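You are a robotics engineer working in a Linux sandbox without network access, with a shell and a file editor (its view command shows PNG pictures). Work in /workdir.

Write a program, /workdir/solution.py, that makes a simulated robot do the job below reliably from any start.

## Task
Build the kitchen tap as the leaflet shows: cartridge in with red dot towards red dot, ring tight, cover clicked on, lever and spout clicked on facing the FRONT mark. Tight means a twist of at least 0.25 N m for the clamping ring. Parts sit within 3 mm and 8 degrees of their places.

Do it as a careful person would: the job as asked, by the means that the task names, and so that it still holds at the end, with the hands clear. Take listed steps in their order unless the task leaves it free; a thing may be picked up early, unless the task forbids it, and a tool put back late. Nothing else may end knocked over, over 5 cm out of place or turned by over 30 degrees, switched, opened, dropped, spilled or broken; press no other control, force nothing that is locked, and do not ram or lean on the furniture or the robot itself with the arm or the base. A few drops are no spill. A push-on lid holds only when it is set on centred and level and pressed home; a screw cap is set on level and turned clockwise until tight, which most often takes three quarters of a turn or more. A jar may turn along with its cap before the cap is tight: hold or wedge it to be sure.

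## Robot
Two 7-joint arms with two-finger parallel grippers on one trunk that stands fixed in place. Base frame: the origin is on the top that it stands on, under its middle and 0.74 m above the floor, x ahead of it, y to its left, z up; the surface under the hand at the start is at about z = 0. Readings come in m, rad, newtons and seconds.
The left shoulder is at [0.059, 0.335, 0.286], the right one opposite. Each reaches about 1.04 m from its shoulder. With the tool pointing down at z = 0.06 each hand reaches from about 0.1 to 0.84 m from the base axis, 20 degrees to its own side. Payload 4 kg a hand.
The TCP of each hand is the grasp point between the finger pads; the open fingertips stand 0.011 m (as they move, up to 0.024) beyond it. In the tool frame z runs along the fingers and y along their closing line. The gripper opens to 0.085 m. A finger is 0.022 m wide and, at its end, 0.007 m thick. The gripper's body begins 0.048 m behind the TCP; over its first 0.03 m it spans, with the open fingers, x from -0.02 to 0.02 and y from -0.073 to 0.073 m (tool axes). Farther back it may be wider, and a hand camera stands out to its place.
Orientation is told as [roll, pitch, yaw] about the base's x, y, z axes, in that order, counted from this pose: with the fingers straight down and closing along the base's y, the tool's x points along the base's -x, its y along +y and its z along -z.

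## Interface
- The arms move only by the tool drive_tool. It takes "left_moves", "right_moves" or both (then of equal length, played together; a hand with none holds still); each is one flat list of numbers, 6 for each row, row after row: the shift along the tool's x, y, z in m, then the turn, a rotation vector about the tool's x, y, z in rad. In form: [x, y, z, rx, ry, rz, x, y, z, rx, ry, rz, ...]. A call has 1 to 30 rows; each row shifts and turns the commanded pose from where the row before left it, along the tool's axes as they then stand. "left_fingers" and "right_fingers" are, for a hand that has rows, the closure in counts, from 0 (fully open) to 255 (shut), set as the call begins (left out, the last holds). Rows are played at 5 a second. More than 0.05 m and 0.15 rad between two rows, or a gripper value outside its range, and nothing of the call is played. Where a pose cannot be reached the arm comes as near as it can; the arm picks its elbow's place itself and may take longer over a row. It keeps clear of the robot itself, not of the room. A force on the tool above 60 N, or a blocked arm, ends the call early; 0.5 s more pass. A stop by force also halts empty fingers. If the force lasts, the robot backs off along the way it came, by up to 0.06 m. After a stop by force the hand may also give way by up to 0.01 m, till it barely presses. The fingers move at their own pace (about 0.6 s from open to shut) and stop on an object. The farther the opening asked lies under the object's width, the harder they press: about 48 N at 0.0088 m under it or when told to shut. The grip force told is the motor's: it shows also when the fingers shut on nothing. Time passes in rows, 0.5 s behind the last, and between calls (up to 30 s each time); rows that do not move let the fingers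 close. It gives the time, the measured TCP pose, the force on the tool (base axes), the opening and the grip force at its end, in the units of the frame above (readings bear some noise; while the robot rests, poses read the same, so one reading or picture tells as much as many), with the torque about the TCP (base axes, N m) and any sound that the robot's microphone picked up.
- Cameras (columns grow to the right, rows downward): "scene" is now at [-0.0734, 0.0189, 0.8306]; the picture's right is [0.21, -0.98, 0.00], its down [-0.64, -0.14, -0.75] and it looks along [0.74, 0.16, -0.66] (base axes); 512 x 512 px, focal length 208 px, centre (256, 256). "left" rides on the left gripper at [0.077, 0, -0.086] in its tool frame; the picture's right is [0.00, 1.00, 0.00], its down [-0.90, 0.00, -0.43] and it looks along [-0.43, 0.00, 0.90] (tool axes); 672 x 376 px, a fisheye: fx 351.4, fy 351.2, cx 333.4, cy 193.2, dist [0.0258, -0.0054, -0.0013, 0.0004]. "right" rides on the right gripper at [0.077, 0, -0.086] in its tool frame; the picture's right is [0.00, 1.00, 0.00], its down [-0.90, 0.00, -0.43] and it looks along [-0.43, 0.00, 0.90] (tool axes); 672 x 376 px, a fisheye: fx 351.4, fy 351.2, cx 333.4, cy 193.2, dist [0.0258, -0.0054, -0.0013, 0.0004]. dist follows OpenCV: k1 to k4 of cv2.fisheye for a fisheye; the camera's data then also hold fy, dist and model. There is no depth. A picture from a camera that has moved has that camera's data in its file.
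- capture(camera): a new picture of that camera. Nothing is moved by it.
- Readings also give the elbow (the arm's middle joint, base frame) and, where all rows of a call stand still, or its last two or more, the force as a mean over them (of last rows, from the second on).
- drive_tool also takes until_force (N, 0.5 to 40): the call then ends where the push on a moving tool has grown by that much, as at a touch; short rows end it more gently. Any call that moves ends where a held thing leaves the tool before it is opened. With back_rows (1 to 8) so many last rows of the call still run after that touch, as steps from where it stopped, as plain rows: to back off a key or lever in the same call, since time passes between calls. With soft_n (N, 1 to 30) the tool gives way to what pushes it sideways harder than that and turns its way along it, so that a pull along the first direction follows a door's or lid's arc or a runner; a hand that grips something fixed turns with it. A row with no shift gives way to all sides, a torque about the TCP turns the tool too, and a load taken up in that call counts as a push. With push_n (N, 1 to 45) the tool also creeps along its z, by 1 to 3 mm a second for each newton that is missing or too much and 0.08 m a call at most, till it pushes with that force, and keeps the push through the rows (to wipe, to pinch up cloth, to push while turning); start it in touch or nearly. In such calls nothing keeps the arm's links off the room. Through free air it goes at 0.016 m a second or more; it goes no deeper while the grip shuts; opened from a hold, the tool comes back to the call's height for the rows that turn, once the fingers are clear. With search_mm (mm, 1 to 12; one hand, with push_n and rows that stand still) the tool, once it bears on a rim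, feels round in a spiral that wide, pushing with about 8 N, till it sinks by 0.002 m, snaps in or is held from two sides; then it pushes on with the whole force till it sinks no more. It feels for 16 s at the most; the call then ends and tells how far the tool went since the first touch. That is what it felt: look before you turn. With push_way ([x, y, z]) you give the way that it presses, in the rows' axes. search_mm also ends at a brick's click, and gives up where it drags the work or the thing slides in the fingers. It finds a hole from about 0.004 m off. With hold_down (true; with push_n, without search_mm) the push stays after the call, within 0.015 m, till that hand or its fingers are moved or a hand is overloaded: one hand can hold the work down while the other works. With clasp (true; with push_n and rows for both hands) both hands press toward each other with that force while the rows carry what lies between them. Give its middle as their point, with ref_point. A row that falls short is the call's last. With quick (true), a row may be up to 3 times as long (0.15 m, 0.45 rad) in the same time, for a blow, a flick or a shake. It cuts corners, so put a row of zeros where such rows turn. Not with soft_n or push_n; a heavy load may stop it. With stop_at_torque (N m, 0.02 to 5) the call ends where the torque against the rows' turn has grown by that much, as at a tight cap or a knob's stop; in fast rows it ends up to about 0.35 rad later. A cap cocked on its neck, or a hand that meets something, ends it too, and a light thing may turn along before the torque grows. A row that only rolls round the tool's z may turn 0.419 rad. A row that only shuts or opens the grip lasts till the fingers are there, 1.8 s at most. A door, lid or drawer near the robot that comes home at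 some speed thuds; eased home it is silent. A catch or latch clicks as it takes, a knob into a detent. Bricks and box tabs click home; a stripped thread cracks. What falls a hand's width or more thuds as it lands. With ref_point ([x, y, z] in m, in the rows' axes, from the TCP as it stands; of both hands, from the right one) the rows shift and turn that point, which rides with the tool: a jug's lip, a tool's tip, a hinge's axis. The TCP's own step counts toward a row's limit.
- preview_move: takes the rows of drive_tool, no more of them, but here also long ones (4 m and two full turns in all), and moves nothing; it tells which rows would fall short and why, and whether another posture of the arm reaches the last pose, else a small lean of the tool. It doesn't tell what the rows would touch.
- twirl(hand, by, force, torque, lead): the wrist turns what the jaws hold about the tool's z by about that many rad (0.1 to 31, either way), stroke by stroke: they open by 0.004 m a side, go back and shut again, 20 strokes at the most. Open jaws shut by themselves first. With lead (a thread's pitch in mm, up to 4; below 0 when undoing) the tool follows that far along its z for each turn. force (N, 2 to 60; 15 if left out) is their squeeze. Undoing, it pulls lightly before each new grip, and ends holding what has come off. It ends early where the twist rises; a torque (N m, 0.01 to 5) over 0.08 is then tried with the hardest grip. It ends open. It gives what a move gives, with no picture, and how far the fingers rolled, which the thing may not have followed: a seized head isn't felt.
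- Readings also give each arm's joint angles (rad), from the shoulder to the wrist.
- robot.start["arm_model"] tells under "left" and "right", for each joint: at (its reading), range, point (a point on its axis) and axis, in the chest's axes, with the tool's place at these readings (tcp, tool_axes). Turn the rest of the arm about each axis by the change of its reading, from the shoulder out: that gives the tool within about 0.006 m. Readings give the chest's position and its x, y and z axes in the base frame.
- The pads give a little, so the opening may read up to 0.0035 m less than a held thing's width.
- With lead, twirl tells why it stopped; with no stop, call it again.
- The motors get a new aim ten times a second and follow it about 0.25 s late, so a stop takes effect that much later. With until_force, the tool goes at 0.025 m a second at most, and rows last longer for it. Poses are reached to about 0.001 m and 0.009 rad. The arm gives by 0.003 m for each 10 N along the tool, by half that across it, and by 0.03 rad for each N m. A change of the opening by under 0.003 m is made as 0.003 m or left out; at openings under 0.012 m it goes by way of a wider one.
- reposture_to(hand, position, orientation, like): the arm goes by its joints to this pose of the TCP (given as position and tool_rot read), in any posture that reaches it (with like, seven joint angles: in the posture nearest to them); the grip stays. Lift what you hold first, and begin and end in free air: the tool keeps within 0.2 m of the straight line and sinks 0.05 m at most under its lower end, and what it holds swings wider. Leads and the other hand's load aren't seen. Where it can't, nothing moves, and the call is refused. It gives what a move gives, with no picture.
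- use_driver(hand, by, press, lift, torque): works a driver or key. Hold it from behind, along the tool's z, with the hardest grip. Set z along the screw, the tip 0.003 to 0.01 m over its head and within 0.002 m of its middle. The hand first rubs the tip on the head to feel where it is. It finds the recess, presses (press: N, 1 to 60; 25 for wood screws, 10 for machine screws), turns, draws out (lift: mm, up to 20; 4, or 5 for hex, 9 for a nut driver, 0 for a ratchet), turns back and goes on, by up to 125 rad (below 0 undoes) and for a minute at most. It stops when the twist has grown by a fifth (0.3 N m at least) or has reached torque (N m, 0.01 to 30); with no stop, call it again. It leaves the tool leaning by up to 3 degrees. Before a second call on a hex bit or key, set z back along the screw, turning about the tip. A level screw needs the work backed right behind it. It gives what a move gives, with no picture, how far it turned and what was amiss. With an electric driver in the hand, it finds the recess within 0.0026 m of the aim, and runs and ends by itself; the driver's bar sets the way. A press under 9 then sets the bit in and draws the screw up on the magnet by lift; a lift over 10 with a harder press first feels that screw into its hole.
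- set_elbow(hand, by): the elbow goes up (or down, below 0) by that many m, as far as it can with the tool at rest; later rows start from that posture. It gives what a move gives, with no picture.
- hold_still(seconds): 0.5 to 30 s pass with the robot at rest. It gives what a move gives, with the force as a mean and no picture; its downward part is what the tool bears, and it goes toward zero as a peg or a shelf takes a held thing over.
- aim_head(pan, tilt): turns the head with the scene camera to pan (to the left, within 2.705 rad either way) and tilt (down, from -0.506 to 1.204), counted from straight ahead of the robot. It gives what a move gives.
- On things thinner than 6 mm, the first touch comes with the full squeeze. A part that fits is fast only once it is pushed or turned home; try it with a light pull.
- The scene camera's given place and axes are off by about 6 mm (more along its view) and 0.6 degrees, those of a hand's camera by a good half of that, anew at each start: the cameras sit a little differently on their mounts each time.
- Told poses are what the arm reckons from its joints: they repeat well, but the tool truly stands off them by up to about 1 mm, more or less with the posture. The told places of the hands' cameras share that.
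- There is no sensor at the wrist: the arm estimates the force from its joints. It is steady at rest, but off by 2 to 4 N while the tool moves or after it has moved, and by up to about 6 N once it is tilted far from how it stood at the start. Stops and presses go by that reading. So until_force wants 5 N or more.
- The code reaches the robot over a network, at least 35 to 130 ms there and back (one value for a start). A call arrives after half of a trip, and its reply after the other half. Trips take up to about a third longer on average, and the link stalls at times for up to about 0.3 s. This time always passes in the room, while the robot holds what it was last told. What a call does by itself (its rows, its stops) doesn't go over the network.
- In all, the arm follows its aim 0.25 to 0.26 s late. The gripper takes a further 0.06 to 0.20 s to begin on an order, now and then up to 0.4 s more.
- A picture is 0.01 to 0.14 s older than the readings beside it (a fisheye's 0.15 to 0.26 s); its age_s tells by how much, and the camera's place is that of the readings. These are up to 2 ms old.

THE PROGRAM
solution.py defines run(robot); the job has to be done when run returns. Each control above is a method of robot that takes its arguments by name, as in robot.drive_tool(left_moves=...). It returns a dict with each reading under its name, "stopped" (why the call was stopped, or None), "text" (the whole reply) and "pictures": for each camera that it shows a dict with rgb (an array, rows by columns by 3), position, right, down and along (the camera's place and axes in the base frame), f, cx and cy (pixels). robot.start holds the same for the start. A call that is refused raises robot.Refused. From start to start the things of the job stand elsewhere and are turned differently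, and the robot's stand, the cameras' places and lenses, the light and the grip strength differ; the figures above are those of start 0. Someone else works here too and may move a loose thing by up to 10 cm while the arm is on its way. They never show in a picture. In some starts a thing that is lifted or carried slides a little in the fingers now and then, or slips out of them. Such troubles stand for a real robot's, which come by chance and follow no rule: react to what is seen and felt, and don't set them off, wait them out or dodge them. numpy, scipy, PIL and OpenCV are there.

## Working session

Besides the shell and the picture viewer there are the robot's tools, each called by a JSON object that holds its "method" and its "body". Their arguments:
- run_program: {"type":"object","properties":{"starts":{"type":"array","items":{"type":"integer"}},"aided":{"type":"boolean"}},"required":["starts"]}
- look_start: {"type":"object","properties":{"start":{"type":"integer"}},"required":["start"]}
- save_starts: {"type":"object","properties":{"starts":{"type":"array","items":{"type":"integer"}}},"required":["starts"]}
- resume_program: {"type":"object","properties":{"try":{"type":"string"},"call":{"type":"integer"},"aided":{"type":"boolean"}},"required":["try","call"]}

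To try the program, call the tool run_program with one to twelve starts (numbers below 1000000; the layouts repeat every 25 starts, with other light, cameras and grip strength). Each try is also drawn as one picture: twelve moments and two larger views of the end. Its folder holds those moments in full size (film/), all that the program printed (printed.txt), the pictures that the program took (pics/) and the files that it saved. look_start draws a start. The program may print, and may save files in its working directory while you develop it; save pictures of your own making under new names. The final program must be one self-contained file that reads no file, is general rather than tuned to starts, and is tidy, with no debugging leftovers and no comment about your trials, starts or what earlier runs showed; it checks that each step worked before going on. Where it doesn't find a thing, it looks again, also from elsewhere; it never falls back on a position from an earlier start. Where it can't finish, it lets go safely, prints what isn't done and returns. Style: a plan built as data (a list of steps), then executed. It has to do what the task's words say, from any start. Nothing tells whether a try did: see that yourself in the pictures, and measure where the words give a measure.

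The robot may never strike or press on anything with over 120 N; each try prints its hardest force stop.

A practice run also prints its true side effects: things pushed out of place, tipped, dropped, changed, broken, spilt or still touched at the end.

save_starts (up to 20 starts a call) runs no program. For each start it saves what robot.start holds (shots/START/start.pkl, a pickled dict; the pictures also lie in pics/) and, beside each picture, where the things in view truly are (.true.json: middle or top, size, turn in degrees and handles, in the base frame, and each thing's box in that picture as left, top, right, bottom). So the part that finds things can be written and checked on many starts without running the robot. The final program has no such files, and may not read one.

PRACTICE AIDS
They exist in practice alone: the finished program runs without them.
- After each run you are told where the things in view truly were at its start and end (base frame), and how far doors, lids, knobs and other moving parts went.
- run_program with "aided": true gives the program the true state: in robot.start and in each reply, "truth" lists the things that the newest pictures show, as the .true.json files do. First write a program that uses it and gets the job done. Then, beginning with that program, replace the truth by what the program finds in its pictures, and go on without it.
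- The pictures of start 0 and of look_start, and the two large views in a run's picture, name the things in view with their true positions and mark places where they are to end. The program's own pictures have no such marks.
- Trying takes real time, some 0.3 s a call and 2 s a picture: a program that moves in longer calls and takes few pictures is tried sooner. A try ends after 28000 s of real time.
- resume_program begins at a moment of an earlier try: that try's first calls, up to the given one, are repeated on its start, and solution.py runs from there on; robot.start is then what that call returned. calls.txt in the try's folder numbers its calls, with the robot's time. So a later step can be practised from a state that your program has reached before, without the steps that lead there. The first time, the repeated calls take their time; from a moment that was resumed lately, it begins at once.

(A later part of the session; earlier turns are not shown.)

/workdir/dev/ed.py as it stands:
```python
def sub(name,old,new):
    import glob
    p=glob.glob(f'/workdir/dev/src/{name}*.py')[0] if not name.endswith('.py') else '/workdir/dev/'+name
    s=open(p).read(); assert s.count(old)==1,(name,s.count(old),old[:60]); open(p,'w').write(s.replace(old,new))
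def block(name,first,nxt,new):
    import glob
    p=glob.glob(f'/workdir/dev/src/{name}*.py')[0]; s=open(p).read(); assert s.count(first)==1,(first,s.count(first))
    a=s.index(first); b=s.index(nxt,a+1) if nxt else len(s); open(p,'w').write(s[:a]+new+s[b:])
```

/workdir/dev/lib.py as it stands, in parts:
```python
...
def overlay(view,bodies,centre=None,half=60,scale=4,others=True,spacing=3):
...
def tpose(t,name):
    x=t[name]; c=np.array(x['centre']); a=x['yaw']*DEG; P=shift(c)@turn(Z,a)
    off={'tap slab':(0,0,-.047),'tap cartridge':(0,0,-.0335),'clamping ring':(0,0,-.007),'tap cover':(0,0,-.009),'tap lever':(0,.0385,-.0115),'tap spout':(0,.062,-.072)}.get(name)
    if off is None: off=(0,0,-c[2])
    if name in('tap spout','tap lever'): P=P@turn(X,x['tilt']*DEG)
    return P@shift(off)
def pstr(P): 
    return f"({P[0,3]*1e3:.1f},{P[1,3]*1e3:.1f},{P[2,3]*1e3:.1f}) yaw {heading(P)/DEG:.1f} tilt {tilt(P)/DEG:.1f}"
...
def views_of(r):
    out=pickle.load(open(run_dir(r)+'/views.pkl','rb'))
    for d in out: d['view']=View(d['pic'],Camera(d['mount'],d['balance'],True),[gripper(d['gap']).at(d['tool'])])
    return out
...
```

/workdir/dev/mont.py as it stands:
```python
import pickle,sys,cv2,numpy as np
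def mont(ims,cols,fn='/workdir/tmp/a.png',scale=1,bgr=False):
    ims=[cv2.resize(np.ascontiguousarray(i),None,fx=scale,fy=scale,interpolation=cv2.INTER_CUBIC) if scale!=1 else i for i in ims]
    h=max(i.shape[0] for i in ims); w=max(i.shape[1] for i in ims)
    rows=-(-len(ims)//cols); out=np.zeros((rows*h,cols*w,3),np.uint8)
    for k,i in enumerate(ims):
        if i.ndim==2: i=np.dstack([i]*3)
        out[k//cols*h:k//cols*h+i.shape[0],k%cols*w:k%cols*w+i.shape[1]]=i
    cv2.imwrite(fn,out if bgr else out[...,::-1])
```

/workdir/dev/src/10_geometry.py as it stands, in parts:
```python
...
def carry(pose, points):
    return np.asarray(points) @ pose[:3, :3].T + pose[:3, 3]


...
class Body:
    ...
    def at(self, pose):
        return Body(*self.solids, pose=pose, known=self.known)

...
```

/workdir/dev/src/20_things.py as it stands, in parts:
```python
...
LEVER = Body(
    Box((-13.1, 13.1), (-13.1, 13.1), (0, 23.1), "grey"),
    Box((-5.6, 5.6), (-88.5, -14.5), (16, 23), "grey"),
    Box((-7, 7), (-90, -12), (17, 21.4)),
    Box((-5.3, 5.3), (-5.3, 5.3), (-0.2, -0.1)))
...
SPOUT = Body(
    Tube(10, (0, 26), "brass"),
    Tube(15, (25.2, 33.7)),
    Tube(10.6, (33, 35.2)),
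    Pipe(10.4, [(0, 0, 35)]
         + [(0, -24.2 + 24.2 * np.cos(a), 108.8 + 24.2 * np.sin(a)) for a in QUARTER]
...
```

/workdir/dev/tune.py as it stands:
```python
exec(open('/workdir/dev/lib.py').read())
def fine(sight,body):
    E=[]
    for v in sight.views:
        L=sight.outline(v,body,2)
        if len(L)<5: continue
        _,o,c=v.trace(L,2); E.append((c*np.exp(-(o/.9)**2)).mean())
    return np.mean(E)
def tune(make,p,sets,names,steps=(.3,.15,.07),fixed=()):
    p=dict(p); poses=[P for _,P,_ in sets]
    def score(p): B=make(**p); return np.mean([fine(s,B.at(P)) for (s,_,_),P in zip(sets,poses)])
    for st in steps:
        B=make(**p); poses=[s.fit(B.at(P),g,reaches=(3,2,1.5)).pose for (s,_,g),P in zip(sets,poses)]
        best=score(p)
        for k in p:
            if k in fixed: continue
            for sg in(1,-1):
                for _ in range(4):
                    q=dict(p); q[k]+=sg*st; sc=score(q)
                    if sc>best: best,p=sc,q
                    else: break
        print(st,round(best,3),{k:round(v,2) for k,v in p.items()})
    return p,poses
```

{"method": "run_program", "body": {"starts": [26,27,30,34], "aided": true}}

```text
start 26: the program ran to its end; ended at 394 s after 144 calls; force stops 0; side effects: none; picture: runs/021_start26/film.png
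truly, at the start (base frame, m): tap slab middle [0.462, 0.017, 0.047], turned -58.0 degrees; tap cartridge middle [0.277, -0.245, 0.052], turned 41.0 degrees; clamping ring middle [0.34, -0.19, 0.016], turned 41.0 degrees; tap cover middle [0.237, -0.162, 0.018], turned -54.0 degrees; tap lever middle [0.582, 0.171, 0.029], turned 42.0 degrees; tap spout middle [0.656, 0.223, 0.08], turned 42.0 degrees; tap leaflet middle [0.339, 0.255, 0.133], turned 43.0 degrees; valve parts board middle [0.272, -0.176, 0.009], turned 41.0 degrees; spout parts board middle [0.626, 0.189, 0.018], turned 42.0 degrees
truly, at the end (base frame, m): tap slab middle [0.462, 0.017, 0.047], turned -58.0 degrees; tap cartridge middle [0.277, -0.245, 0.052], turned 41.0 degrees; clamping ring middle [0.34, -0.19, 0.016], turned 41.0 degrees; tap cover middle [0.237, -0.162, 0.018], turned -54.0 degrees; tap lever middle [0.582, 0.171, 0.029], turned 42.0 degrees; tap spout middle [0.656, 0.223, 0.08], turned 42.0 degrees; tap leaflet middle [0.339, 0.255, 0.133], turned 43.0 degrees
Setback: the hand finds no way to the cartridge
[208s c71]
Setback: the hand finds no way to the cartridge
[229s c79]
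Setback: the hand finds no way to the cartridge
[249s c87]
Setback: the hand finds no way to the cartridge
[270s c95]
Setback: the hand finds no way to the cartridge
[291s c103]
Setback: the hand finds no way to the cartridge
[311s c111]
Setback: the hand finds no way to the cartridge
[331s c119]
Setback: the hand finds no way to the cartridge
[352s c127]
Setback: the hand finds no way to the cartridge
[372s c135]
Setback: the hand finds no way to the cartridge
NOT done: cartridge in, red dot towards red dot
NOT done: clamping ring tight
NOT done: cover clicked on
NOT done: lever clicked on, facing FRONT
NOT done: spout clicked in, facing FRONT
[394s c144] cpu 87s

start 27: the program ran to its end; ended at 390 s after 144 calls; force stops 0; side effects: none; picture: runs/021_start27/film.png
truly, at the start (base frame, m): tap slab middle [0.492, -0.009, 0.047], turned 36.0 degrees; tap cartridge middle [0.277, -0.248, 0.052], turned 41.0 degrees; clamping ring middle [0.34, -0.193, 0.016], turned 41.0 degrees; tap cover middle [0.254, -0.143, 0.018], turned 61.0 degrees; tap lever middle [0.615, 0.189, 0.029], turned 50.0 degrees; tap spout middle [0.681, 0.251, 0.08], turned 50.0 degrees; tap leaflet middle [0.315, 0.225, 0.133], turned 44.0 degrees; spout parts board middle [0.656, 0.213, 0.018], turned 50.0 degrees; valve parts board middle [0.272, -0.179, 0.009], turned 41.0 degrees
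truly, at the end (base frame, m): tap slab middle [0.492, -0.009, 0.047], turned 36.0 degrees; tap cartridge middle [0.277, -0.248, 0.052], turned 41.0 degrees; clamping ring middle [0.34, -0.193, 0.016], turned 41.0 degrees; tap cover middle [0.254, -0.143, 0.018], turned 61.0 degrees; tap lever middle [0.615, 0.189, 0.029], turned 50.0 degrees; tap spout middle [0.681, 0.251, 0.08], turned 50.0 degrees; tap leaflet middle [0.315, 0.225, 0.133], turned 44.0 degrees
Setback: the hand finds no way to the cartridge
[206s c71]
Setback: the hand finds no way to the cartridge
[226s c79]
Setback: the hand finds no way to the cartridge
[246s c87]
Setback: the hand finds no way to the cartridge
[266s c95]
Setback: the hand finds no way to the cartridge
[286s c103]
Setback: the hand finds no way to the cartridge
[306s c111]
Setback: the hand finds no way to the cartridge
[327s c119]
Setback: the hand finds no way to the cartridge
[347s c127]
Setback: the hand finds no way to the cartridge
[368s c135]
Setback: the hand finds no way to the cartridge
NOT done: cartridge in, red dot towards red dot
NOT done: clamping ring tight
NOT done: cover clicked on
NOT done: lever clicked on, facing FRONT
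NOT done: spout clicked in, facing FRONT
[390s c144] cpu 93s

start 30: the program ran to its end; ended at 1720 s after 758 calls; force stops 0; side effects: none; picture: runs/021_start30/film.png
truly, at the start (base frame, m): tap slab middle [0.469, 0.031, 0.047], turned -50.0 degrees; tap cartridge middle [0.285, -0.221, 0.052], turned 42.0 degrees; clamping ring middle [0.347, -0.165, 0.016], turned 42.0 degrees; tap cover middle [0.269, -0.126, 0.018], turned -14.0 degrees; tap lever middle [0.617, 0.186, 0.029], turned 52.0 degrees; tap spout middle [0.682, 0.25, 0.08], turned 52.0 degrees; tap leaflet middle [0.314, 0.246, 0.133], turned 46.0 degrees; spout parts board middle [0.658, 0.212, 0.018], turned 52.0 degrees; valve parts board middle [0.279, -0.152, 0.009], turned 42.0 degrees
truly, at the end (base frame, m): tap slab middle [0.469, 0.031, 0.047], turned -50.0 degrees; tap cover middle [0.518, 0.004, 0.095], turned -65.0 degrees; tap lever middle [0.488, -0.021, 0.121], turned -50.0 degrees; tap spout middle [0.693, 0.242, 0.07], turned 53.0 degrees; tap leaflet middle [0.314, 0.246, 0.133], turned 46.0 degrees
Done: cartridge in, red dot towards red dot
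Done: clamping ring tight
Done: cover clicked on
Setback: the lever does not enter
[812s c381]
Done: lever clicked on, facing FRONT
Setback: the spout does not enter
[1149s c573]
Setback: the spout is nowhere to be seen
[1459s c682]
Setback: the spout is nowhere to be seen
NOT done: spout clicked in, facing FRONT
[1720s c758] cpu 283s

start 34: the program ran to its end; ended at 386 s after 144 calls; force stops 0; side effects: none; picture: runs/021_start34/film.png
truly, at the start (base frame, m): tap slab middle [0.523, -0.01, 0.047], turned 132.0 degrees; tap cartridge middle [0.292, -0.234, 0.052], turned 52.0 degrees; clamping ring middle [0.345, -0.168, 0.016], turned 52.0 degrees; tap cover middle [0.251, -0.129, 0.018], turned -47.0 degrees; tap lever middle [0.624, 0.208, 0.029], turned 40.0 degrees; tap spout middle [0.7, 0.258, 0.08], turned 40.0 degrees; tap leaflet middle [0.299, 0.237, 0.133], turned 46.0 degrees; spout parts board middle [0.669, 0.225, 0.018], turned 40.0 degrees; valve parts board middle [0.275, -0.167, 0.009], turned 52.0 degrees
truly, at the end (base frame, m): tap slab middle [0.523, -0.01, 0.047], turned 132.0 degrees; tap cartridge middle [0.292, -0.234, 0.052], turned 52.0 degrees; clamping ring middle [0.345, -0.168, 0.016], turned 52.0 degrees; tap cover middle [0.251, -0.129, 0.018], turned -47.0 degrees; tap lever middle [0.624, 0.208, 0.029], turned 40.0 degrees; tap spout middle [0.7, 0.258, 0.08], turned 40.0 degrees; tap leaflet middle [0.299, 0.237, 0.133], turned 46.0 degrees
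Setback: the hand finds no way to the cartridge
[203s c71]
Setback: the hand finds no way to the cartridge
[223s c79]
Setback: the hand finds no way to the cartridge
[243s c87]
Setback: the hand finds no way to the cartridge
[264s c95]
Setback: the hand finds no way to the cartridge
[284s c103]
Setback: the hand finds no way to the cartridge
[304s c111]
Setback: the hand finds no way to the cartridge
[324s c119]
Setback: the hand finds no way to the cartridge
[344s c127]
Setback: the hand finds no way to the cartridge
[364s c135]
Setback: the hand finds no way to the cartridge
NOT done: cartridge in, red dot towards red dot
NOT done: clamping ring tight
NOT done: cover clicked on
NOT done: lever clicked on, facing FRONT
NOT done: spout clicked in, facing FRONT
[386s c144] cpu 86s
```

```bash
cd /workdir
cat runs/021_start30/log.txt | cut -c1-190
```

```text
[27s c7] cand leaflet 2.1s 0.43 (306.2,243.4,-0.5) y46.3 t0.7 0.39 (305.4,243.6,-0.2) y46.4 t0.4
[27s c7] cand slab 1.2s 0.30 (463.8,27.4,-0.3) y-50.0 t0.0
[27s c7] cand board 0.6s 0.49 (273.4,-155.6,0.1) y42.0 t0.1 0.45 (646.7,208.3,0.1) y52.6 t0.0
[66s c25] cand slab 2.5s 0.58 (469.6,31.8,-0.1) y-50.1 t0.1
[66s c25] camera left [0.2 -0.7 -2.6 -0.1 0.2 -0.0] slab (469.6,31.9,-0.2) y-50.1 t0.1
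[92s c35] cand board 2.3s 0.55 (659.0,213.3,-1.2) y52.3 t0.4 0.22 (650.1,248.6,2.7) y142.2 t0.2
[133s c54] cand slab 2.4s 0.57 (468.7,30.8,0.6) y-50.2 t0.4
[133s c54] camera right [1.6 -1.1 -5.9 -0.8 0.1 -0.3] slab (468.8,30.8,0.5) y-50.2 t0.3
[159s c64] cand board 2.3s 0.51 (278.8,-152.1,1.8) y42.0 t0.4
[159s c64] cand cartridge 5.0s 0.35 (285.1,-221.0,20.2) y42.8 t0.1
[159s c64] cand clamping ring 3.3s 0.60 (346.6,-164.8,12.0) y-0.1 t1.4
[159s c64] cand cover 3.7s 0.56 (269.0,-126.3,11.8) y0.0 t0.2
[159s c64] cand lever 8.2s 0.41 (586.6,211.7,17.2) y52.7 t3.3 0.22 (456.0,274.2,34.4) y-139.4 t93.0
[159s c64] cand spout 5.9s 0.53 (630.0,292.4,7.6) y52.2 t2.8
[199s c70] cand cartridge 3.0s 0.46 (285.2,-220.5,18.3) y42.9 t0.6
[230s c85] took cartridge left gap 9.9 lean 1 hover-fit [1.5 -0.3 0.0 -0.5 0.2 -0.2] 8 holds
[248s c91] hold [-0.8 0.7 0.2 -1.0 0.1 0.8] support 0.54
[248s c91]   seat [-0.9 1.8 -1.0 0.0 -0.0 0.1] h 60.9
[261s c102] hold [-0.0 -0.2 0.2 0.1 0.1 0.2] support 0.55
[261s c102]   seat [0.0 -0.0 -0.4 -0.0 -0.0 0.1] h 42.4
[278s c113]   ! drive_tool stopped in row 5 (left hand): it sank and bears again, or is held from two sides; the commanded pose is now th []
[278s c113]   bear 10 search_mm [-0.2  1.   0.2] [0.9 0.5 27.8 0.6 -0.1 -0.2]
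[279s c114]   bear 2 [-0.9  1.1  2. ] [0.9 0.5 27.8 0.6 -0.1 -0.2]
[281s c116] hold [0.2 0.1 0.1 0.2 0.1 0.1] support 0.48
[281s c116] entered cartridge [0.5 0.3 27.7 0.3 0.1 -0.3] [-0.6  1.   2. ]
[285s c117]   bear 12 soft_n [-3.3  2.7 10.9] [0.4 0.5 26.0 0.2 0.1 -0.3]
[287s c118]   bear 20 soft_n [-4.2  1.6 10.9] [0.9 0.6 10.2 0.3 -0.1 -0.3]
[290s c119]   bear 27 soft_n [-6.3  1.2 24.8] [1.1 0.9 0.8 0.4 -0.5 -0.3]
[292s c120]   bear 1 [ 0.8 -1.3  1.5] [0.4 0.8 1.0 0.5 -0.3 -0.4]
[317s c129] cand cartridge 3.6s 0.50 (518.3,5.3,54.3) y-50.0 t0.3
[317s c129] seen cartridge [-0.1 0.0 0.4 -0.2 0.0 0.1]
[337s c136] cand clamping ring 1.7s 0.56 (347.5,-164.7,9.3) y-0.0 t0.7
[356s c150] took clamping ring right gap 45.9 lean 1 hover-fit [-0.1 -0.1 0.2 -0.2 -0.1 -0.0] 12 holds
[366s c156] hold [1.6 0.3 -0.1 0.2 -0.9 0.0] support 0.45
[366s c156]   seat [0.5 -1.7 0.7 -0.1 -0.1 -0.2] h 58.9
[380s c167] hold [-0.4 0.1 -0.2 -0.1 0.1 0.0] support 0.42
[380s c167]   seat [-0.1 0.4 0.4 -0.1 -0.1 -0.0] h 15.1
[395s c178]   bear 2 [0.9 0.4 1.2] [0.3 0.2 5.0 0.4 -0.0 0.1]
[396s c180] hold [0.1 -0.2 -0.0 -0.2 0.2 -0.0] support 0.45
[396s c180] entered clamping ring [0.0 0.4 5.1 0.8 -0.0 0.1] [1.  0.3 1.3]
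[400s c181]   bear 6 soft_n [-0.5 -0.8  5.6] [-0.0 0.4 5.1 0.7 0.1 0.3]
[402s c182]   bear 1 [0.3 0.3 0.1] [0.0 0.4 5.1 0.6 0.0 0.2]
[513s c201]   ! twirl the twist at the wrist rose to the torque asked for []
[529s c209] cand clamping ring 1.9s 0.41 (517.7,3.7,86.3) y-50.2 t0.6
[529s c209] seen clamping ring [0.5 -0.2 -0.6 0.5 0.5 0.1]
[546s c215] cand cover 1.9s 0.36 (269.0,-126.4,9.4) y0.1 t0.6
[559s c222] took cover right gap 52.0 lean 1 hover-fit [-0.1 0.1 0.5 -0.4 -0.2 0.0] 12 holds
[569s c228] hold [0.2 -0.0 0.0 -0.4 0.0 0.0] support 0.47
[569s c228]   seat [0.3 -0.5 -0.4 -0.1 -0.1 -0.0] h 60.2
[583s c239] hold [-0.1 0.1 0.1 -0.1 0.0 0.0] support 0.53
[583s c239]   seat [-0.0 0.4 0.1 -0.1 -0.1 0.0] h 18.0
[599s c250]   bear 2 [0.7 0.1 2.3] [0.1 -0.1 1.6 0.1 0.1 -0.1]
[600s c252] hold [0.3 0.0 0.0 -0.1 0.0 -0.0] support 0.49
[600s c252] entered cover [0.0 0.2 1.5 0.2 0.0 -0.1] [0.7 0.1 2.3]
[612s c258]   bear 12 soft_n [-0.6 -1.8 11.8] tips 104.4
[614s c259]   ! drive_tool None ['heard: snap']
[614s c259]   bear 20 soft_n [-0.3 -3.9 20.2] tips 103.4
[616s c260]   bear 1 [ 0.8 -0.8  0.3] tips 103.6
[634s c268] cand cover 2.8s 0.57 (517.6,3.7,86.7) y-50.4 t1.3
[634s c268] seen cover [0.5 -0.4 -0.5 -0.8 0.8 -0.1]
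[662s c278] cand lever 5.2s 0.47 (587.1,211.5,17.8) y52.4 t2.3 0.32 (665.8,153.3,6.3) y-126.7 t9.7
[689s c294] took lever left gap 25.8 lean 2 hover-fit [-0.6 -0.4 -0.0 -0.2 0.3 0.3] 4 holds
[698s c299] hold [-1.3 -0.2 0.7 0.2 -3.8 0.3] support 0.52
[698s c299]   seat [-0.2 1.1 -1.3 -0.0 -0.0 0.1] h 60.8
[712s c310] hold [0.2 0.2 -0.1 -0.3 -0.2 0.1] support 0.57
[712s c310]   seat [-0.2 0.2 -0.2 -0.0 0.0 0.0] h 21.5
[725s c319]   ! drive_tool stopped in row 6 (left hand): the force on the tool changed by as much as was asked; the commanded pose now li []
[730s c321]   ! drive_tool stopped in row 5 (left hand): it sank and bears again, or is held from two sides; the commanded pose is now th []
[730s c321]   bear 10 search_mm [-1.8  1.2  2.2] [-0.2 1.3 7.3 0.7 0.1 0.1]
[732s c322]   bear 2 [-2.2  0.8  1.9] [-0.3 1.3 7.2 0.7 0.1 0.1]
[733s c324] hold [0.5 -0.2 -0.2 -0.1 -0.1 -0.1] support 0.58
[738s c327] hold [-0.3 0.1 0.1 0.0 0.2 -0.0] support 0.57
[738s c327]   seat [-0.1 -0.2 0.1 -0.0 0.0 0.0] h 24.4
[751s c338] hold [-0.2 -0.1 -0.2 -0.0 -0.1 -0.0] support 0.56
[751s c338]   seat [0.1 0.2 0.0 -0.0 0.0 0.0] h 21.3
[763s c347]   ! drive_tool stopped in row 6 (left hand): the force on the tool changed by as much as was asked; the commanded pose now li []
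[768s c349]   ! drive_tool stopped in row 5 (left hand): it sank and bears again, or is held from two sides; the commanded pose is now th []
[768s c349]   bear 10 search_mm [-2.4  0.1  1.4] [-0.2 1.0 7.9 0.4 0.1 0.2]
[770s c350]   bear 2 [-2.7 -0.2  0.8] [-0.2 1.0 7.9 0.4 -0.0 0.2]
[771s c352] hold [0.1 -0.0 0.0 0.0 -0.1 0.0] support 0.59
[776s c355] hold [0.2 0.2 0.0 0.1 0.0 0.1] support 0.57
[776s c355]   seat [-0.1 0.0 -0.1 -0.0 -0.0 -0.0] h 24.6
[789s c366] hold [-0.0 -0.1 0.1 -0.0 0.0 -0.0] support 0.57
[789s c366]   seat [0.1 0.0 0.0 0.0 0.0 0.0] h 21.0
[801s c375]   ! drive_tool stopped in row 6 (left hand): the force on the tool changed by as much as was asked; the commanded pose now li []
[806s c377]   ! drive_tool stopped in row 5 (left hand): it sank and bears again, or is held from two sides; the commanded pose is now th []
[806s c377]   bear 10 search_mm [-1.4  1.1  2. ] [-0.3 0.8 7.3 1.0 -0.1 0.4]
[807s c378]   bear 2 [-1.1  0.8  0.6] [-0.3 0.8 7.5 1.0 -0.2 0.4]
[809s c380] hold [-0.2 -0.0 0.0 0.1 0.1 0.0] support 0.58
[812s c381] SETBACK the lever does not enter
[813s c382]   bear 1 [-1.6 -0.4 -0.7] [-0.1 1.0 25.0 0.9 -0.2 0.4]
[820s c386] hold [0.1 -0.1 0.1 0.3 1.6 -0.2] support 0.43
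[855s c405] cand lever 5.0s 0.39 (358.1,-131.9,11.7) y-0.1 t11.0 0.22 (354.4,-246.7,31.9) y-121.4 t164.6
[877s c419] took lever right gap 25.8 lean 11 hover-fit [0.0 -0.8 0.2 -0.2 -0.2 -0.2] 4 holds
[884s c424] hold [1.0 0.1 -0.1 -0.3 -0.1 0.9] support 0.49
[884s c424]   seat [0.5 -2.0 1.0 -0.1 -0.0 -0.1] h 59.2
[898s c435] hold [0.0 -0.0 -0.0 -0.0 -0.2 -0.2] support 0.50
[898s c435]   seat [0.1 0.1 0.0 -0.0 -0.0 -0.1] h 20.9
[914s c446]   bear 2 [-0.6  1.   0.4] [0.0 0.1 0.6 -0.0 0.0 -0.1]
[915s c448] hold [0.2 0.1 -0.1 -0.1 -0.0 -0.1] support 0.56
[915s c448] entered lever [0.2 0.4 0.8 -0.0 -0.1 0.0] [-0.7  0.9  0.3]
[926s c454]   bear 12 soft_n [-1.  -2.1 11.9] tips 132.3
[928s c455]   bear 20 soft_n [-0.5 -2.2 19.1] tips 132.2
[930s c456]   ! drive_tool None ['heard: snap']
[930s c456]   bear 27 soft_n [-1.1 -2.6 27.1] tips 131.3
[932s c457]   bear 1 [2.  1.2 0.8] tips 131.4
[949s c465] cand lever 5.8s 0.57 (517.1,4.4,109.2) y-49.3 t1.4 0.28 (471.6,46.3,57.6) y-18.9 t165.9
[949s c465] seen lever [0.6 -0.1 -0.2 0.1 1.3 1.1]
[980s c473] cand spout 3.4s 0.53 (629.7,292.7,8.7) y52.4 t3.1
[1005s c487] took spout left gap 20.7 lean 3 hover-fit [-0.0 0.4 -0.1 0.1 0.1 -0.3] 4 holds
[1012s c491] hold [11.4 -0.4 0.7 -1.0 -11.0 -0.7] support 0.38
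[1012s c491]   seat [1.2 1.2 -1.3 0.0 0.0 0.2] h 61.9
[1026s c502] hold [1.4 0.5 0.6 0.4 1.2 1.0] support 0.38
[1026s c502]   seat [0.0 -0.5 0.2 0.0 0.0 0.1] h 28.3
[1038s c511]   ! drive_tool stopped in row 8 (left hand): the force on the tool changed by as much as was asked; the commanded pose now li []
[1047s c513]   ! drive_tool stopped in row 5 (left hand): it sank and bears again, or is held from two sides; the commanded pose is now th []
[1047s c513]   bear 10 search_mm [-2.5 -0.2 -0.8] [0.3 -3.7 14.4 -1.0 1.6 0.7]
[1049s c514]   bear 2 [-2.8 -0.2  1.2] [0.3 -3.7 14.4 -1.0 1.6 0.7]
[1050s c516] hold [0.5 0.1 0.0 0.1 -0.1 0.1] support 0.39
[1054s c519] hold [2.5 0.4 0.1 0.1 -3.9 0.8] support 0.33
[1054s c519]   seat [0.0 0.3 -0.0 0.1 -0.0 -0.0] h 32.4
[1067s c530] hold [0.0 0.1 0.1 -0.0 -0.1 0.4] support 0.40
[1067s c530]   seat [0.4 -0.3 0.2 0.0 -0.0 0.1] h 29.4
[1079s c539]   ! drive_tool stopped in row 8 (left hand): the force on the tool changed by as much as was asked; the commanded pose now li []
[1097s c541]   bear 10 search_mm [-6.8 -0.3  5.3] [0.6 -0.6 20.7 -0.2 0.1 3.3]
[1099s c542]   bear 2 [-4.6 -1.6  0.2] [0.3 0.8 20.9 -0.5 0.1 2.8]
[1100s c544] hold [0.8 0.0 6.3 0.9 4.7 0.1] support 0.37
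[1104s c547] hold [-0.2 -0.3 -0.1 0.1 0.3 -1.0] support 0.38
[1104s c547]   seat [-0.4 -0.2 -0.1 -0.0 -0.0 0.1] h 32.4
[1117s c558] hold [0.1 0.3 0.0 -0.6 -0.3 1.3] support 0.39
[1117s c558]   seat [0.2 -0.0 -0.1 0.0 0.0 -0.0] h 28.7
[1130s c567]   ! drive_tool stopped in row 12 (left hand): the force on the tool changed by as much as was asked; the commanded pose now l []
[1144s c569]   ! drive_tool stopped in row 5 (left hand): it sank and bears again, or is held from two sides; the commanded pose is now th []
[1144s c569]   bear 10 search_mm [-1.9  0.8 -2.1] [0.1 -3.8 8.9 -0.7 -1.2 -0.7]
[1145s c570]   bear 2 [-2.3  0.7  0.6] [-0.1 -3.9 8.9 -0.7 -1.1 -0.7]
[1146s c572] hold [0.0 -0.1 0.0 -0.0 -0.2 -0.3] support 0.38
[1149s c573] SETBACK the spout does not enter
[1150s c574]   bear 1 [-1.9  1.  -1.6] [-0.4 -3.8 30.3 -0.8 -1.1 -0.4]
[1157s c578] hold [-1.1 -0.2 0.0 -0.4 -0.3 -0.5] support 0.33
[1170s c587]   ! drive_tool stopped in row 11 (left hand): the force on the tool changed by as much as was asked; the commanded pose now l []
[1196s c596] cand spout 3.2s
[1219s c605] cand spout 6.5s 0.24 (628.6,292.6,8.1) y51.5 t4.6 0.23 (629.0,290.8,10.3) y-42.7 t2.9
[1239s c611] cand spout 3.3s
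[1259s c617] cand spout 3.5s 0.20 (629.7,295.3,9.5) y54.7 t6.9
[1283s c626] cand spout 6.4s
[1321s c636] cand spout 6.6s
[1353s c646] cand spout 6.1s 0.25 (629.7,292.4,7.2) y54.8 t5.9
[1372s c652] cand spout 3.4s
[1396s c661] cand spout 6.9s 0.31 (628.5,292.3,12.7) y53.8 t7.5 0.24 (487.6,336.7,17.8) y-51.3 t1.9
[1417s c667] cand spout 3.5s
[1435s c673] cand spout 3.0s
[1459s c682] cand spout 6.9s
[1459s c682] SETBACK the spout is nowhere to be seen
[1496s c691] cand spout 7.0s 0.25 (629.7,294.7,11.6) y50.9 t7.5
[1516s c697] cand spout 2.7s
[1539s c706] cand spout 5.1s
[1578s c716] cand spout 5.4s
[1610s c727] cand spout 5.2s
[1644s c736] cand spout 5.0s 0.25 (631.4,291.3,12.5) y51.4 t2.9 0.21 (459.9,79.7,39.1) y-50.3 t3.4
[1664s c742] cand spout 2.7s 0.20 (629.5,292.7,11.8) y50.6 t3.0
[1682s c748] cand spout 2.9s 0.22 (367.3,65.8,7.1) y135.4 t0.8 0.21 (459.4,79.5,37.6) y-51.5 t2.6
[1705s c757] cand spout 5.5s
```

```bash
cd /workdir; head -30 runs/021_start26/log.txt | cut -c1-190; sed -n 60,75p runs/021_start26/calls.txt
```

```text
[27s c7] cand leaflet 2.0s 0.65 (332.0,264.1,-0.5) y43.9 t0.8 0.59 (331.5,264.4,-0.2) y43.8 t0.4
[27s c7] cand slab 1.1s 0.35 (461.6,24.7,-0.0) y-57.9 t0.0
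[27s c7] cand board 0.6s 0.49 (270.6,-170.8,0.3) y41.3 t0.1 0.46 (622.4,200.6,0.3) y42.8 t0.1
[66s c25] cand slab 2.5s 0.54 (462.3,18.5,-0.0) y-58.6 t0.0
[66s c25] camera left [1.0 1.6 3.1 0.0 -0.0 0.2] slab (462.2,18.4,-0.0) y-58.6 t0.0
[92s c35] cand board 2.2s 0.49 (626.1,191.0,-0.2) y41.6 t0.3
[133s c54] cand slab 2.5s 0.61 (461.5,17.2,-0.5) y-58.4 t0.1
[133s c54] camera right [2.4 0.1 1.4 0.1 -0.1 0.2] slab (461.4,17.2,-0.5) y-58.4 t0.2
[160s c64] cand board 2.0s 0.61 (272.4,-176.4,-1.3) y40.8 t0.3
[160s c64] cand cartridge 4.8s 0.49 (276.2,-245.5,17.4) y40.9 t0.3
[160s c64] cand clamping ring 3.3s 0.63 (340.0,-190.0,8.0) y0.0 t0.8
[160s c64] cand cover 3.6s 0.56 (236.1,-162.1,8.3) y0.0 t0.5 0.20 (428.8,-60.6,39.6) y0.0 t3.3
[160s c64] cand lever 8.4s 0.38 (557.5,203.5,18.7) y41.9 t6.3 0.23 (472.7,265.4,21.5) y-41.1 t89.1
[160s c64] cand spout 5.9s 0.45 (613.0,274.3,9.0) y41.6 t3.4
[201s c70] cand cartridge 3.0s 0.52 (276.4,-244.8,18.1) y40.4 t0.1
[208s c71] SETBACK the hand finds no way to the cartridge
[221s c78] cand cartridge 3.0s 0.51 (276.4,-245.0,18.3) y40.5 t0.2
[229s c79] SETBACK the hand finds no way to the cartridge
[242s c86] cand cartridge 2.9s 0.50 (276.3,-244.8,17.9) y40.8 t0.2
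[249s c87] SETBACK the hand finds no way to the cartridge
[262s c94] cand cartridge 2.9s 0.51 (276.3,-244.8,18.1) y40.5 t0.3
[270s c95] SETBACK the hand finds no way to the cartridge
[283s c102] cand cartridge 3.0s 0.48 (276.4,-244.9,18.2) y40.6 t0.2
[291s c103] SETBACK the hand finds no way to the cartridge
[304s c110] cand cartridge 2.9s 0.50 (276.2,-245.0,17.8) y40.2 t0.2
[311s c111] SETBACK the hand finds no way to the cartridge
[324s c118] cand cartridge 2.7s 0.52 (276.2,-244.6,18.0) y40.4 t0.3
[331s c119] SETBACK the hand finds no way to the cartridge
[344s c126] cand cartridge 2.8s 0.51 (276.2,-244.7,18.1) y40.2 t0.2
[352s c127] SETBACK the hand finds no way to the cartridge
60 152.7 s hold_still
61 152.9 s capture
62 159.0 s reposture_to
63 160.3 s hold_still
64 160.5 s capture
65 192.3 s reposture_to
66 193.8 s hold_still
67 193.9 s capture
68 199.2 s reposture_to
69 200.6 s hold_still
70 200.7 s capture
71 208.3 s reposture_to
72 209.7 s reposture_to
73 213.1 s reposture_to
74 214.5 s hold_still
75 214.6 s capture
```

```bash
cd /workdir; cat > tmp/v1.py <<'E'
exec(open('/workdir/dev/lib.py').read())
V=views_of('021_start30')
C={d['call']:d for d in V}
print([(d['call'],d['load'] and d['load'][0][:3]) for d in V if d['call']>270])
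ims=[]
def nxt(c): return V[[d['call'] for d in V].index(c)+1]
for c in (299,324,424,448):
    d=C[c]; P=d['tool']@nxt(c)['load'][1] if nxt(c)['load'] else d['tool']@d['load'][1]
    ims.append(overlay(d['view'],[LEVER.at(P)],carry(P,(0,-.02,.015)),115,3))
    t=d['truth']; print(c,pstr(P),t['tap lever'])
mont(ims,2)
E
python tmp/v1.py
```

```text
[(273, None), (278, None), (284, None), (299, 'lev'), (310, 'lev'), (324, 'lev'), (327, 'lev'), (338, 'lev'), (352, 'lev'), (355, 'lev'), (366, 'lev'), (380, 'lev'), (386, 'lev'), (402, None), (405, None), (409, None), (424, 'lev'), (435, 'lev'), (448, 'lev'), (462, None), (465, None), (470, None), (473, None), (477, None), (491, 'spo'), (502, 'spo'), (516, 'spo'), (519, 'spo'), (530, 'spo'), (544, 'spo'), (547, 'spo'), (558, 'spo'), (572, 'spo'), (578, 'spo'), (593, None), (596, None), (599, None), (602, None), (605, None), (608, None), (611, None), (614, None), (617, None), (620, None), (623, None), (626, None), (630, None), (633, None), (636, None), (640, None), (643, None), (646, None), (649, None), (652, None), (655, None), (658, None), (661, None), (664, None), (667, None), (670, None), (673, None), (676, None), (679, None), (682, None), (685, None), (688, None), (691, None), (694, None), (697, None), (700, None), (703, None), (706, None), (710, None), (713, None), (716, None), (721, None), (724, None), (727, None), (730, None), (733, None), (736, None), (739, None), (742, None), (745, None), (748, None), (751, None), (754, None), (757, None)]
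299 (520.0,6.6,169.7) yaw -50.4 tilt 3.8 {'name': 'tap lever', 'centre': [0.489, -0.02, 0.183], 'size': [0.026, 0.103, 0.023], 'yaw': -50.0, 'tilt': 0, 'foot_top_z': [0.171, 0.195]}
324 (518.9,6.4,116.1) yaw -49.9 tilt 0.6 {'name': 'tap lever', 'centre': [0.489, -0.02, 0.131], 'size': [0.026, 0.103, 0.023], 'yaw': -50.0, 'tilt': 4, 'foot_top_z': [0.116, 0.146]}
424 (519.6,6.2,168.9) yaw -51.1 tilt 0.5 {'name': 'tap lever', 'centre': [0.49, -0.018, 0.18], 'size': [0.026, 0.103, 0.023], 'yaw': -51.0, 'tilt': 1, 'foot_top_z': [0.169, 0.192]}
448 (517.5,4.0,110.5) yaw -50.4 tilt 0.4 {'name': 'tap lever', 'centre': [0.488, -0.02, 0.122], 'size': [0.026, 0.103, 0.023], 'yaw': -50.0, 'tilt': 0, 'foot_top_z': [0.11, 0.133]}
```

View /workdir/tmp/a.png

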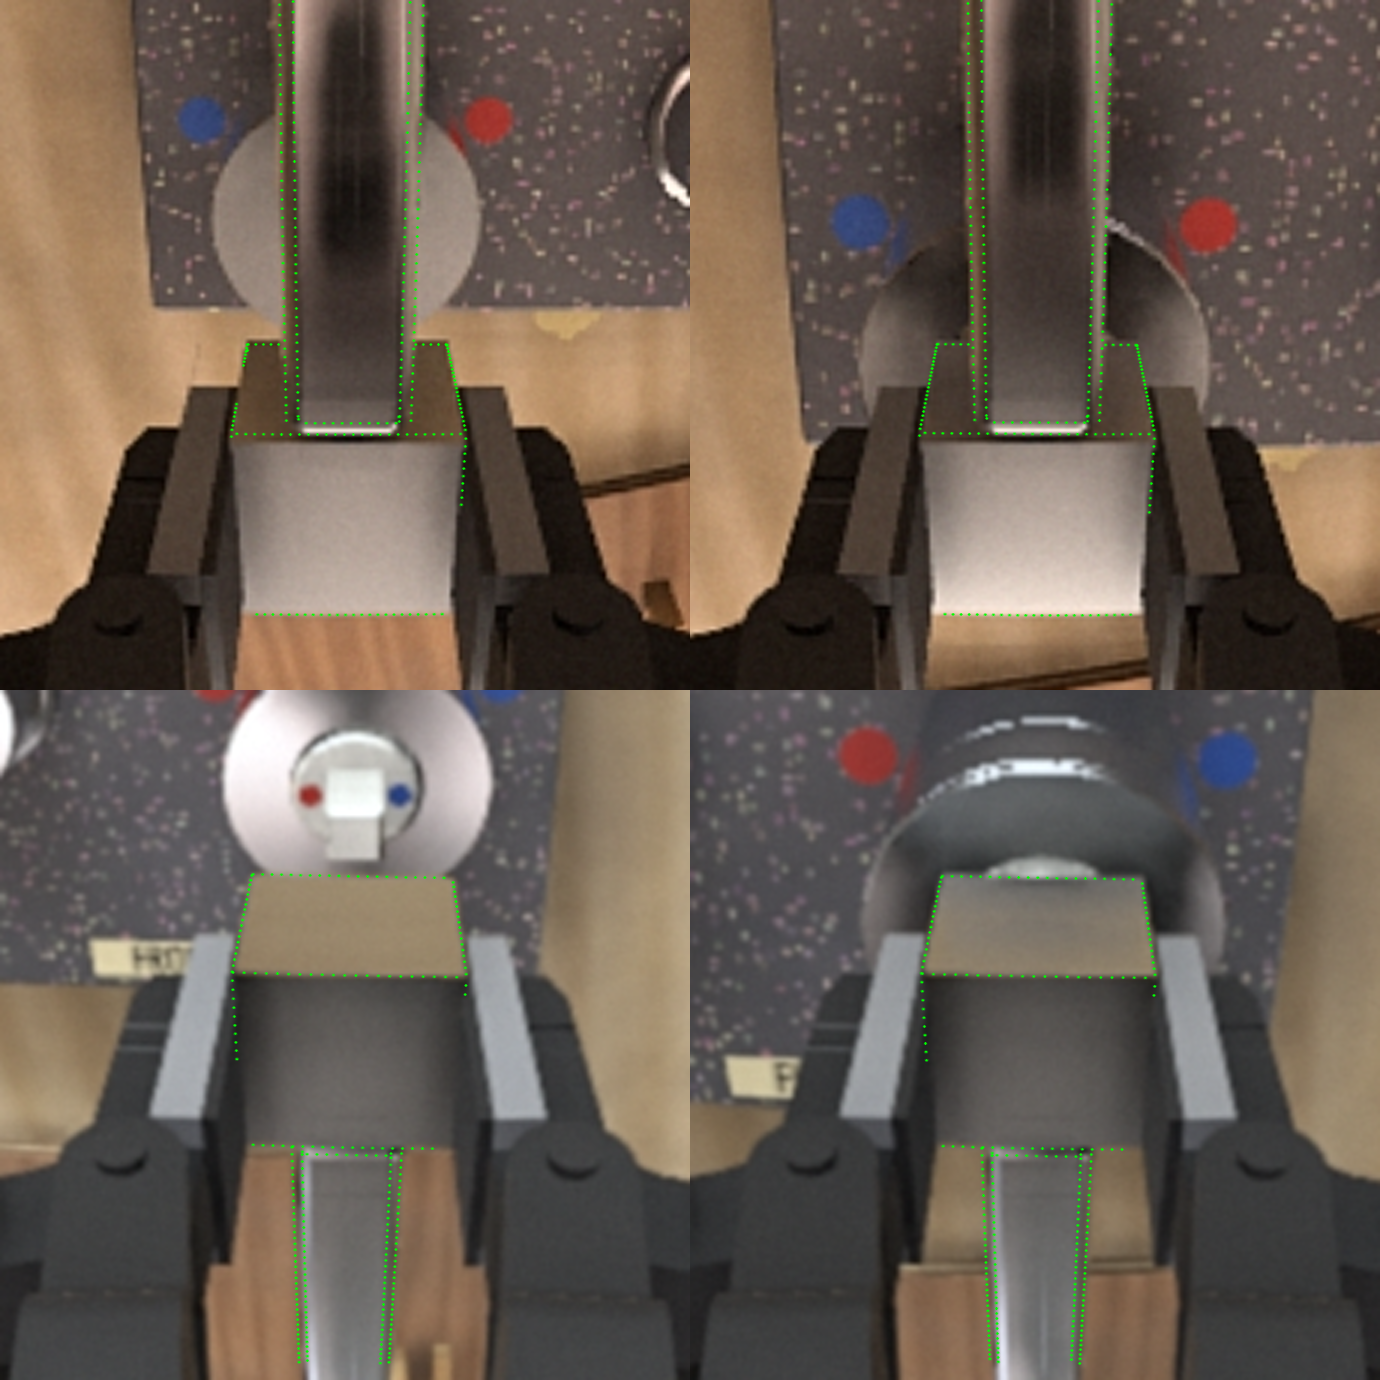

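```bash
cd /workdir; grep hold runs/019_start41/log.txt; cat > tmp/v1.py <<'E'
exec(open('/workdir/dev/lib.py').read())
V=views_of('021_start30')
C={d['call']:d for d in V}
ims=[]
def nxt(c): return V[[d['call'] for d in V].index(c)+1]
for c in (477,491,502,516,519,544,558,593):
    d=C[c]; P=d['tool']@nxt(c)['load'][1] if nxt(c)['load'] else d['places']['spout']
    if c==477: P=d['places']['spout']
    ims.append(overlay(d['view'],[SPOUT.at(P)],None,scale=1))
    t=d['truth']; print(c,pstr(P),'|',pstr(tpose(t,'tap spout')),t['tap spout'])
mont(ims,2)
E
python tmp/v1.py
```

```text
[212s c83] took cartridge right gap 10.1 lean 1 hover-fit [-0.0 -0.0 -0.2 -0.3 0.5 0.1] 8 holds
[221s c89] hold [-0.5 -0.5 4.0 0.0 0.8 -0.3] support 0.56
[233s c100] hold [-0.3 0.0 -0.0 -0.0 0.1 -0.0] support 0.56
[316s c144] took cartridge right gap 10.1 lean 1 hover-fit [0.4 0.2 -0.0 0.0 0.0 -0.2] 8 holds
[382s c178] took clamping ring right gap 45.6 lean 1 hover-fit [-0.0 0.1 0.1 -0.2 0.1 -0.0] 12 holds
[391s c184] hold [0.2 -0.5 0.0 0.6 -0.6 0.0] support 0.43
[404s c195] hold [-0.3 0.1 -0.3 0.2 1.0 0.0] support 0.46
[533s c239] took clamping ring right gap 45.6 lean 1 hover-fit [-0.2 0.1 -0.0 0.2 -0.1 -0.0] 12 holds
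[615s c280] took cover right gap 51.5 lean 0 hover-fit [0.2 -0.2 -0.2 0.0 0.1 0.0] 12 holds
[624s c286] hold [-0.3 -0.4 -0.0 0.2 -0.7 0.0] support 0.47
[638s c297] hold [-0.3 0.2 -0.5 0.1 1.4 -0.0] support 0.46
[736s c349] took lever left gap 26.3 lean 3 hover-fit [0.2 0.0 0.0 -0.1 -0.2 -0.2] 4 holds
[741s c353] hold [-2.5 0.7 4.2 2.0 -2.1 0.0] support 0.60
[754s c364] hold [-0.1 -0.1 0.0 -0.1 0.0 -0.1] support 0.63
477 (629.7,292.7,8.7) yaw 52.4 tilt 3.1 | (629.2,291.4,11.3) yaw 52.0 tilt 3.0 {'name': 'tap spout', 'centre': [0.681, 0.251, 0.08], 'size': [0.03, 0.154, 0.144], 'yaw': 52.0, 'tilt': 3, 'foot_top_z': [0.005, 0.156]}
491 (448.3,76.0,102.6) yaw -49.4 tilt 11.4 | (455.2,82.8,106.1) yaw -51.0 tilt 1.0 {'name': 'tap spout', 'centre': [0.406, 0.043, 0.177], 'size': [0.03, 0.154, 0.144], 'yaw': -51.0, 'tilt': 1, 'foot_top_z': [0.104, 0.25]}
502 (456.1,83.6,68.8) yaw -51.5 tilt 1.2 | (459.0,84.3,70.9) yaw -52.0 tilt 10.0 {'name': 'tap spout', 'centre': [0.401, 0.039, 0.131], 'size': [0.03, 0.154, 0.144], 'yaw': -52.0, 'tilt': 10, 'foot_top_z': [0.047, 0.216]}
516 (451.7,79.1,54.9) yaw -49.4 tilt 2.2 | (456.5,79.6,58.6) yaw -50.0 tilt 9.0 {'name': 'tap spout', 'centre': [0.401, 0.033, 0.12], 'size': [0.03, 0.154, 0.144], 'yaw': -50.0, 'tilt': 9, 'foot_top_z': [0.037, 0.203]}
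519 (449.1,76.8,73.0) yaw -50.2 tilt 5.4 | (456.5,80.6,76.6) yaw -50.0 tilt 9.0 {'name': 'tap spout', 'centre': [0.401, 0.034, 0.138], 'size': [0.03, 0.154, 0.144], 'yaw': -50.0, 'tilt': 9, 'foot_top_z': [0.055, 0.221]}
544 (462.0,89.9,57.2) yaw -47.1 tilt 4.3 | (466.0,92.0,68.1) yaw -46.0 tilt 19.0 {'name': 'tap spout', 'centre': [0.407, 0.035, 0.116], 'size': [0.03, 0.154, 0.144], 'yaw': -46.0, 'tilt': 19, 'foot_top_z': [0.024, 0.209]}
558 (454.0,80.3,69.1) yaw -51.2 tilt 0.5 | (457.4,83.9,79.1) yaw -50.0 tilt 14.0 {'name': 'tap spout', 'centre': [0.398, 0.034, 0.134], 'size': [0.03, 0.154, 0.144], 'yaw': -50.0, 'tilt': 14, 'foot_top_z': [0.045, 0.223]}
593 (632.3,290.5,15.9) yaw 52.4 tilt 3.3 | (625.0,293.3,27.9) yaw 53.0 tilt 23.0 {'name': 'tap spout', 'centre': [0.693, 0.242, 0.07], 'size': [0.03, 0.154, 0.144], 'yaw': 53.0, 'tilt': 23, 'foot_top_z': [-0.026, 0.166]}
```

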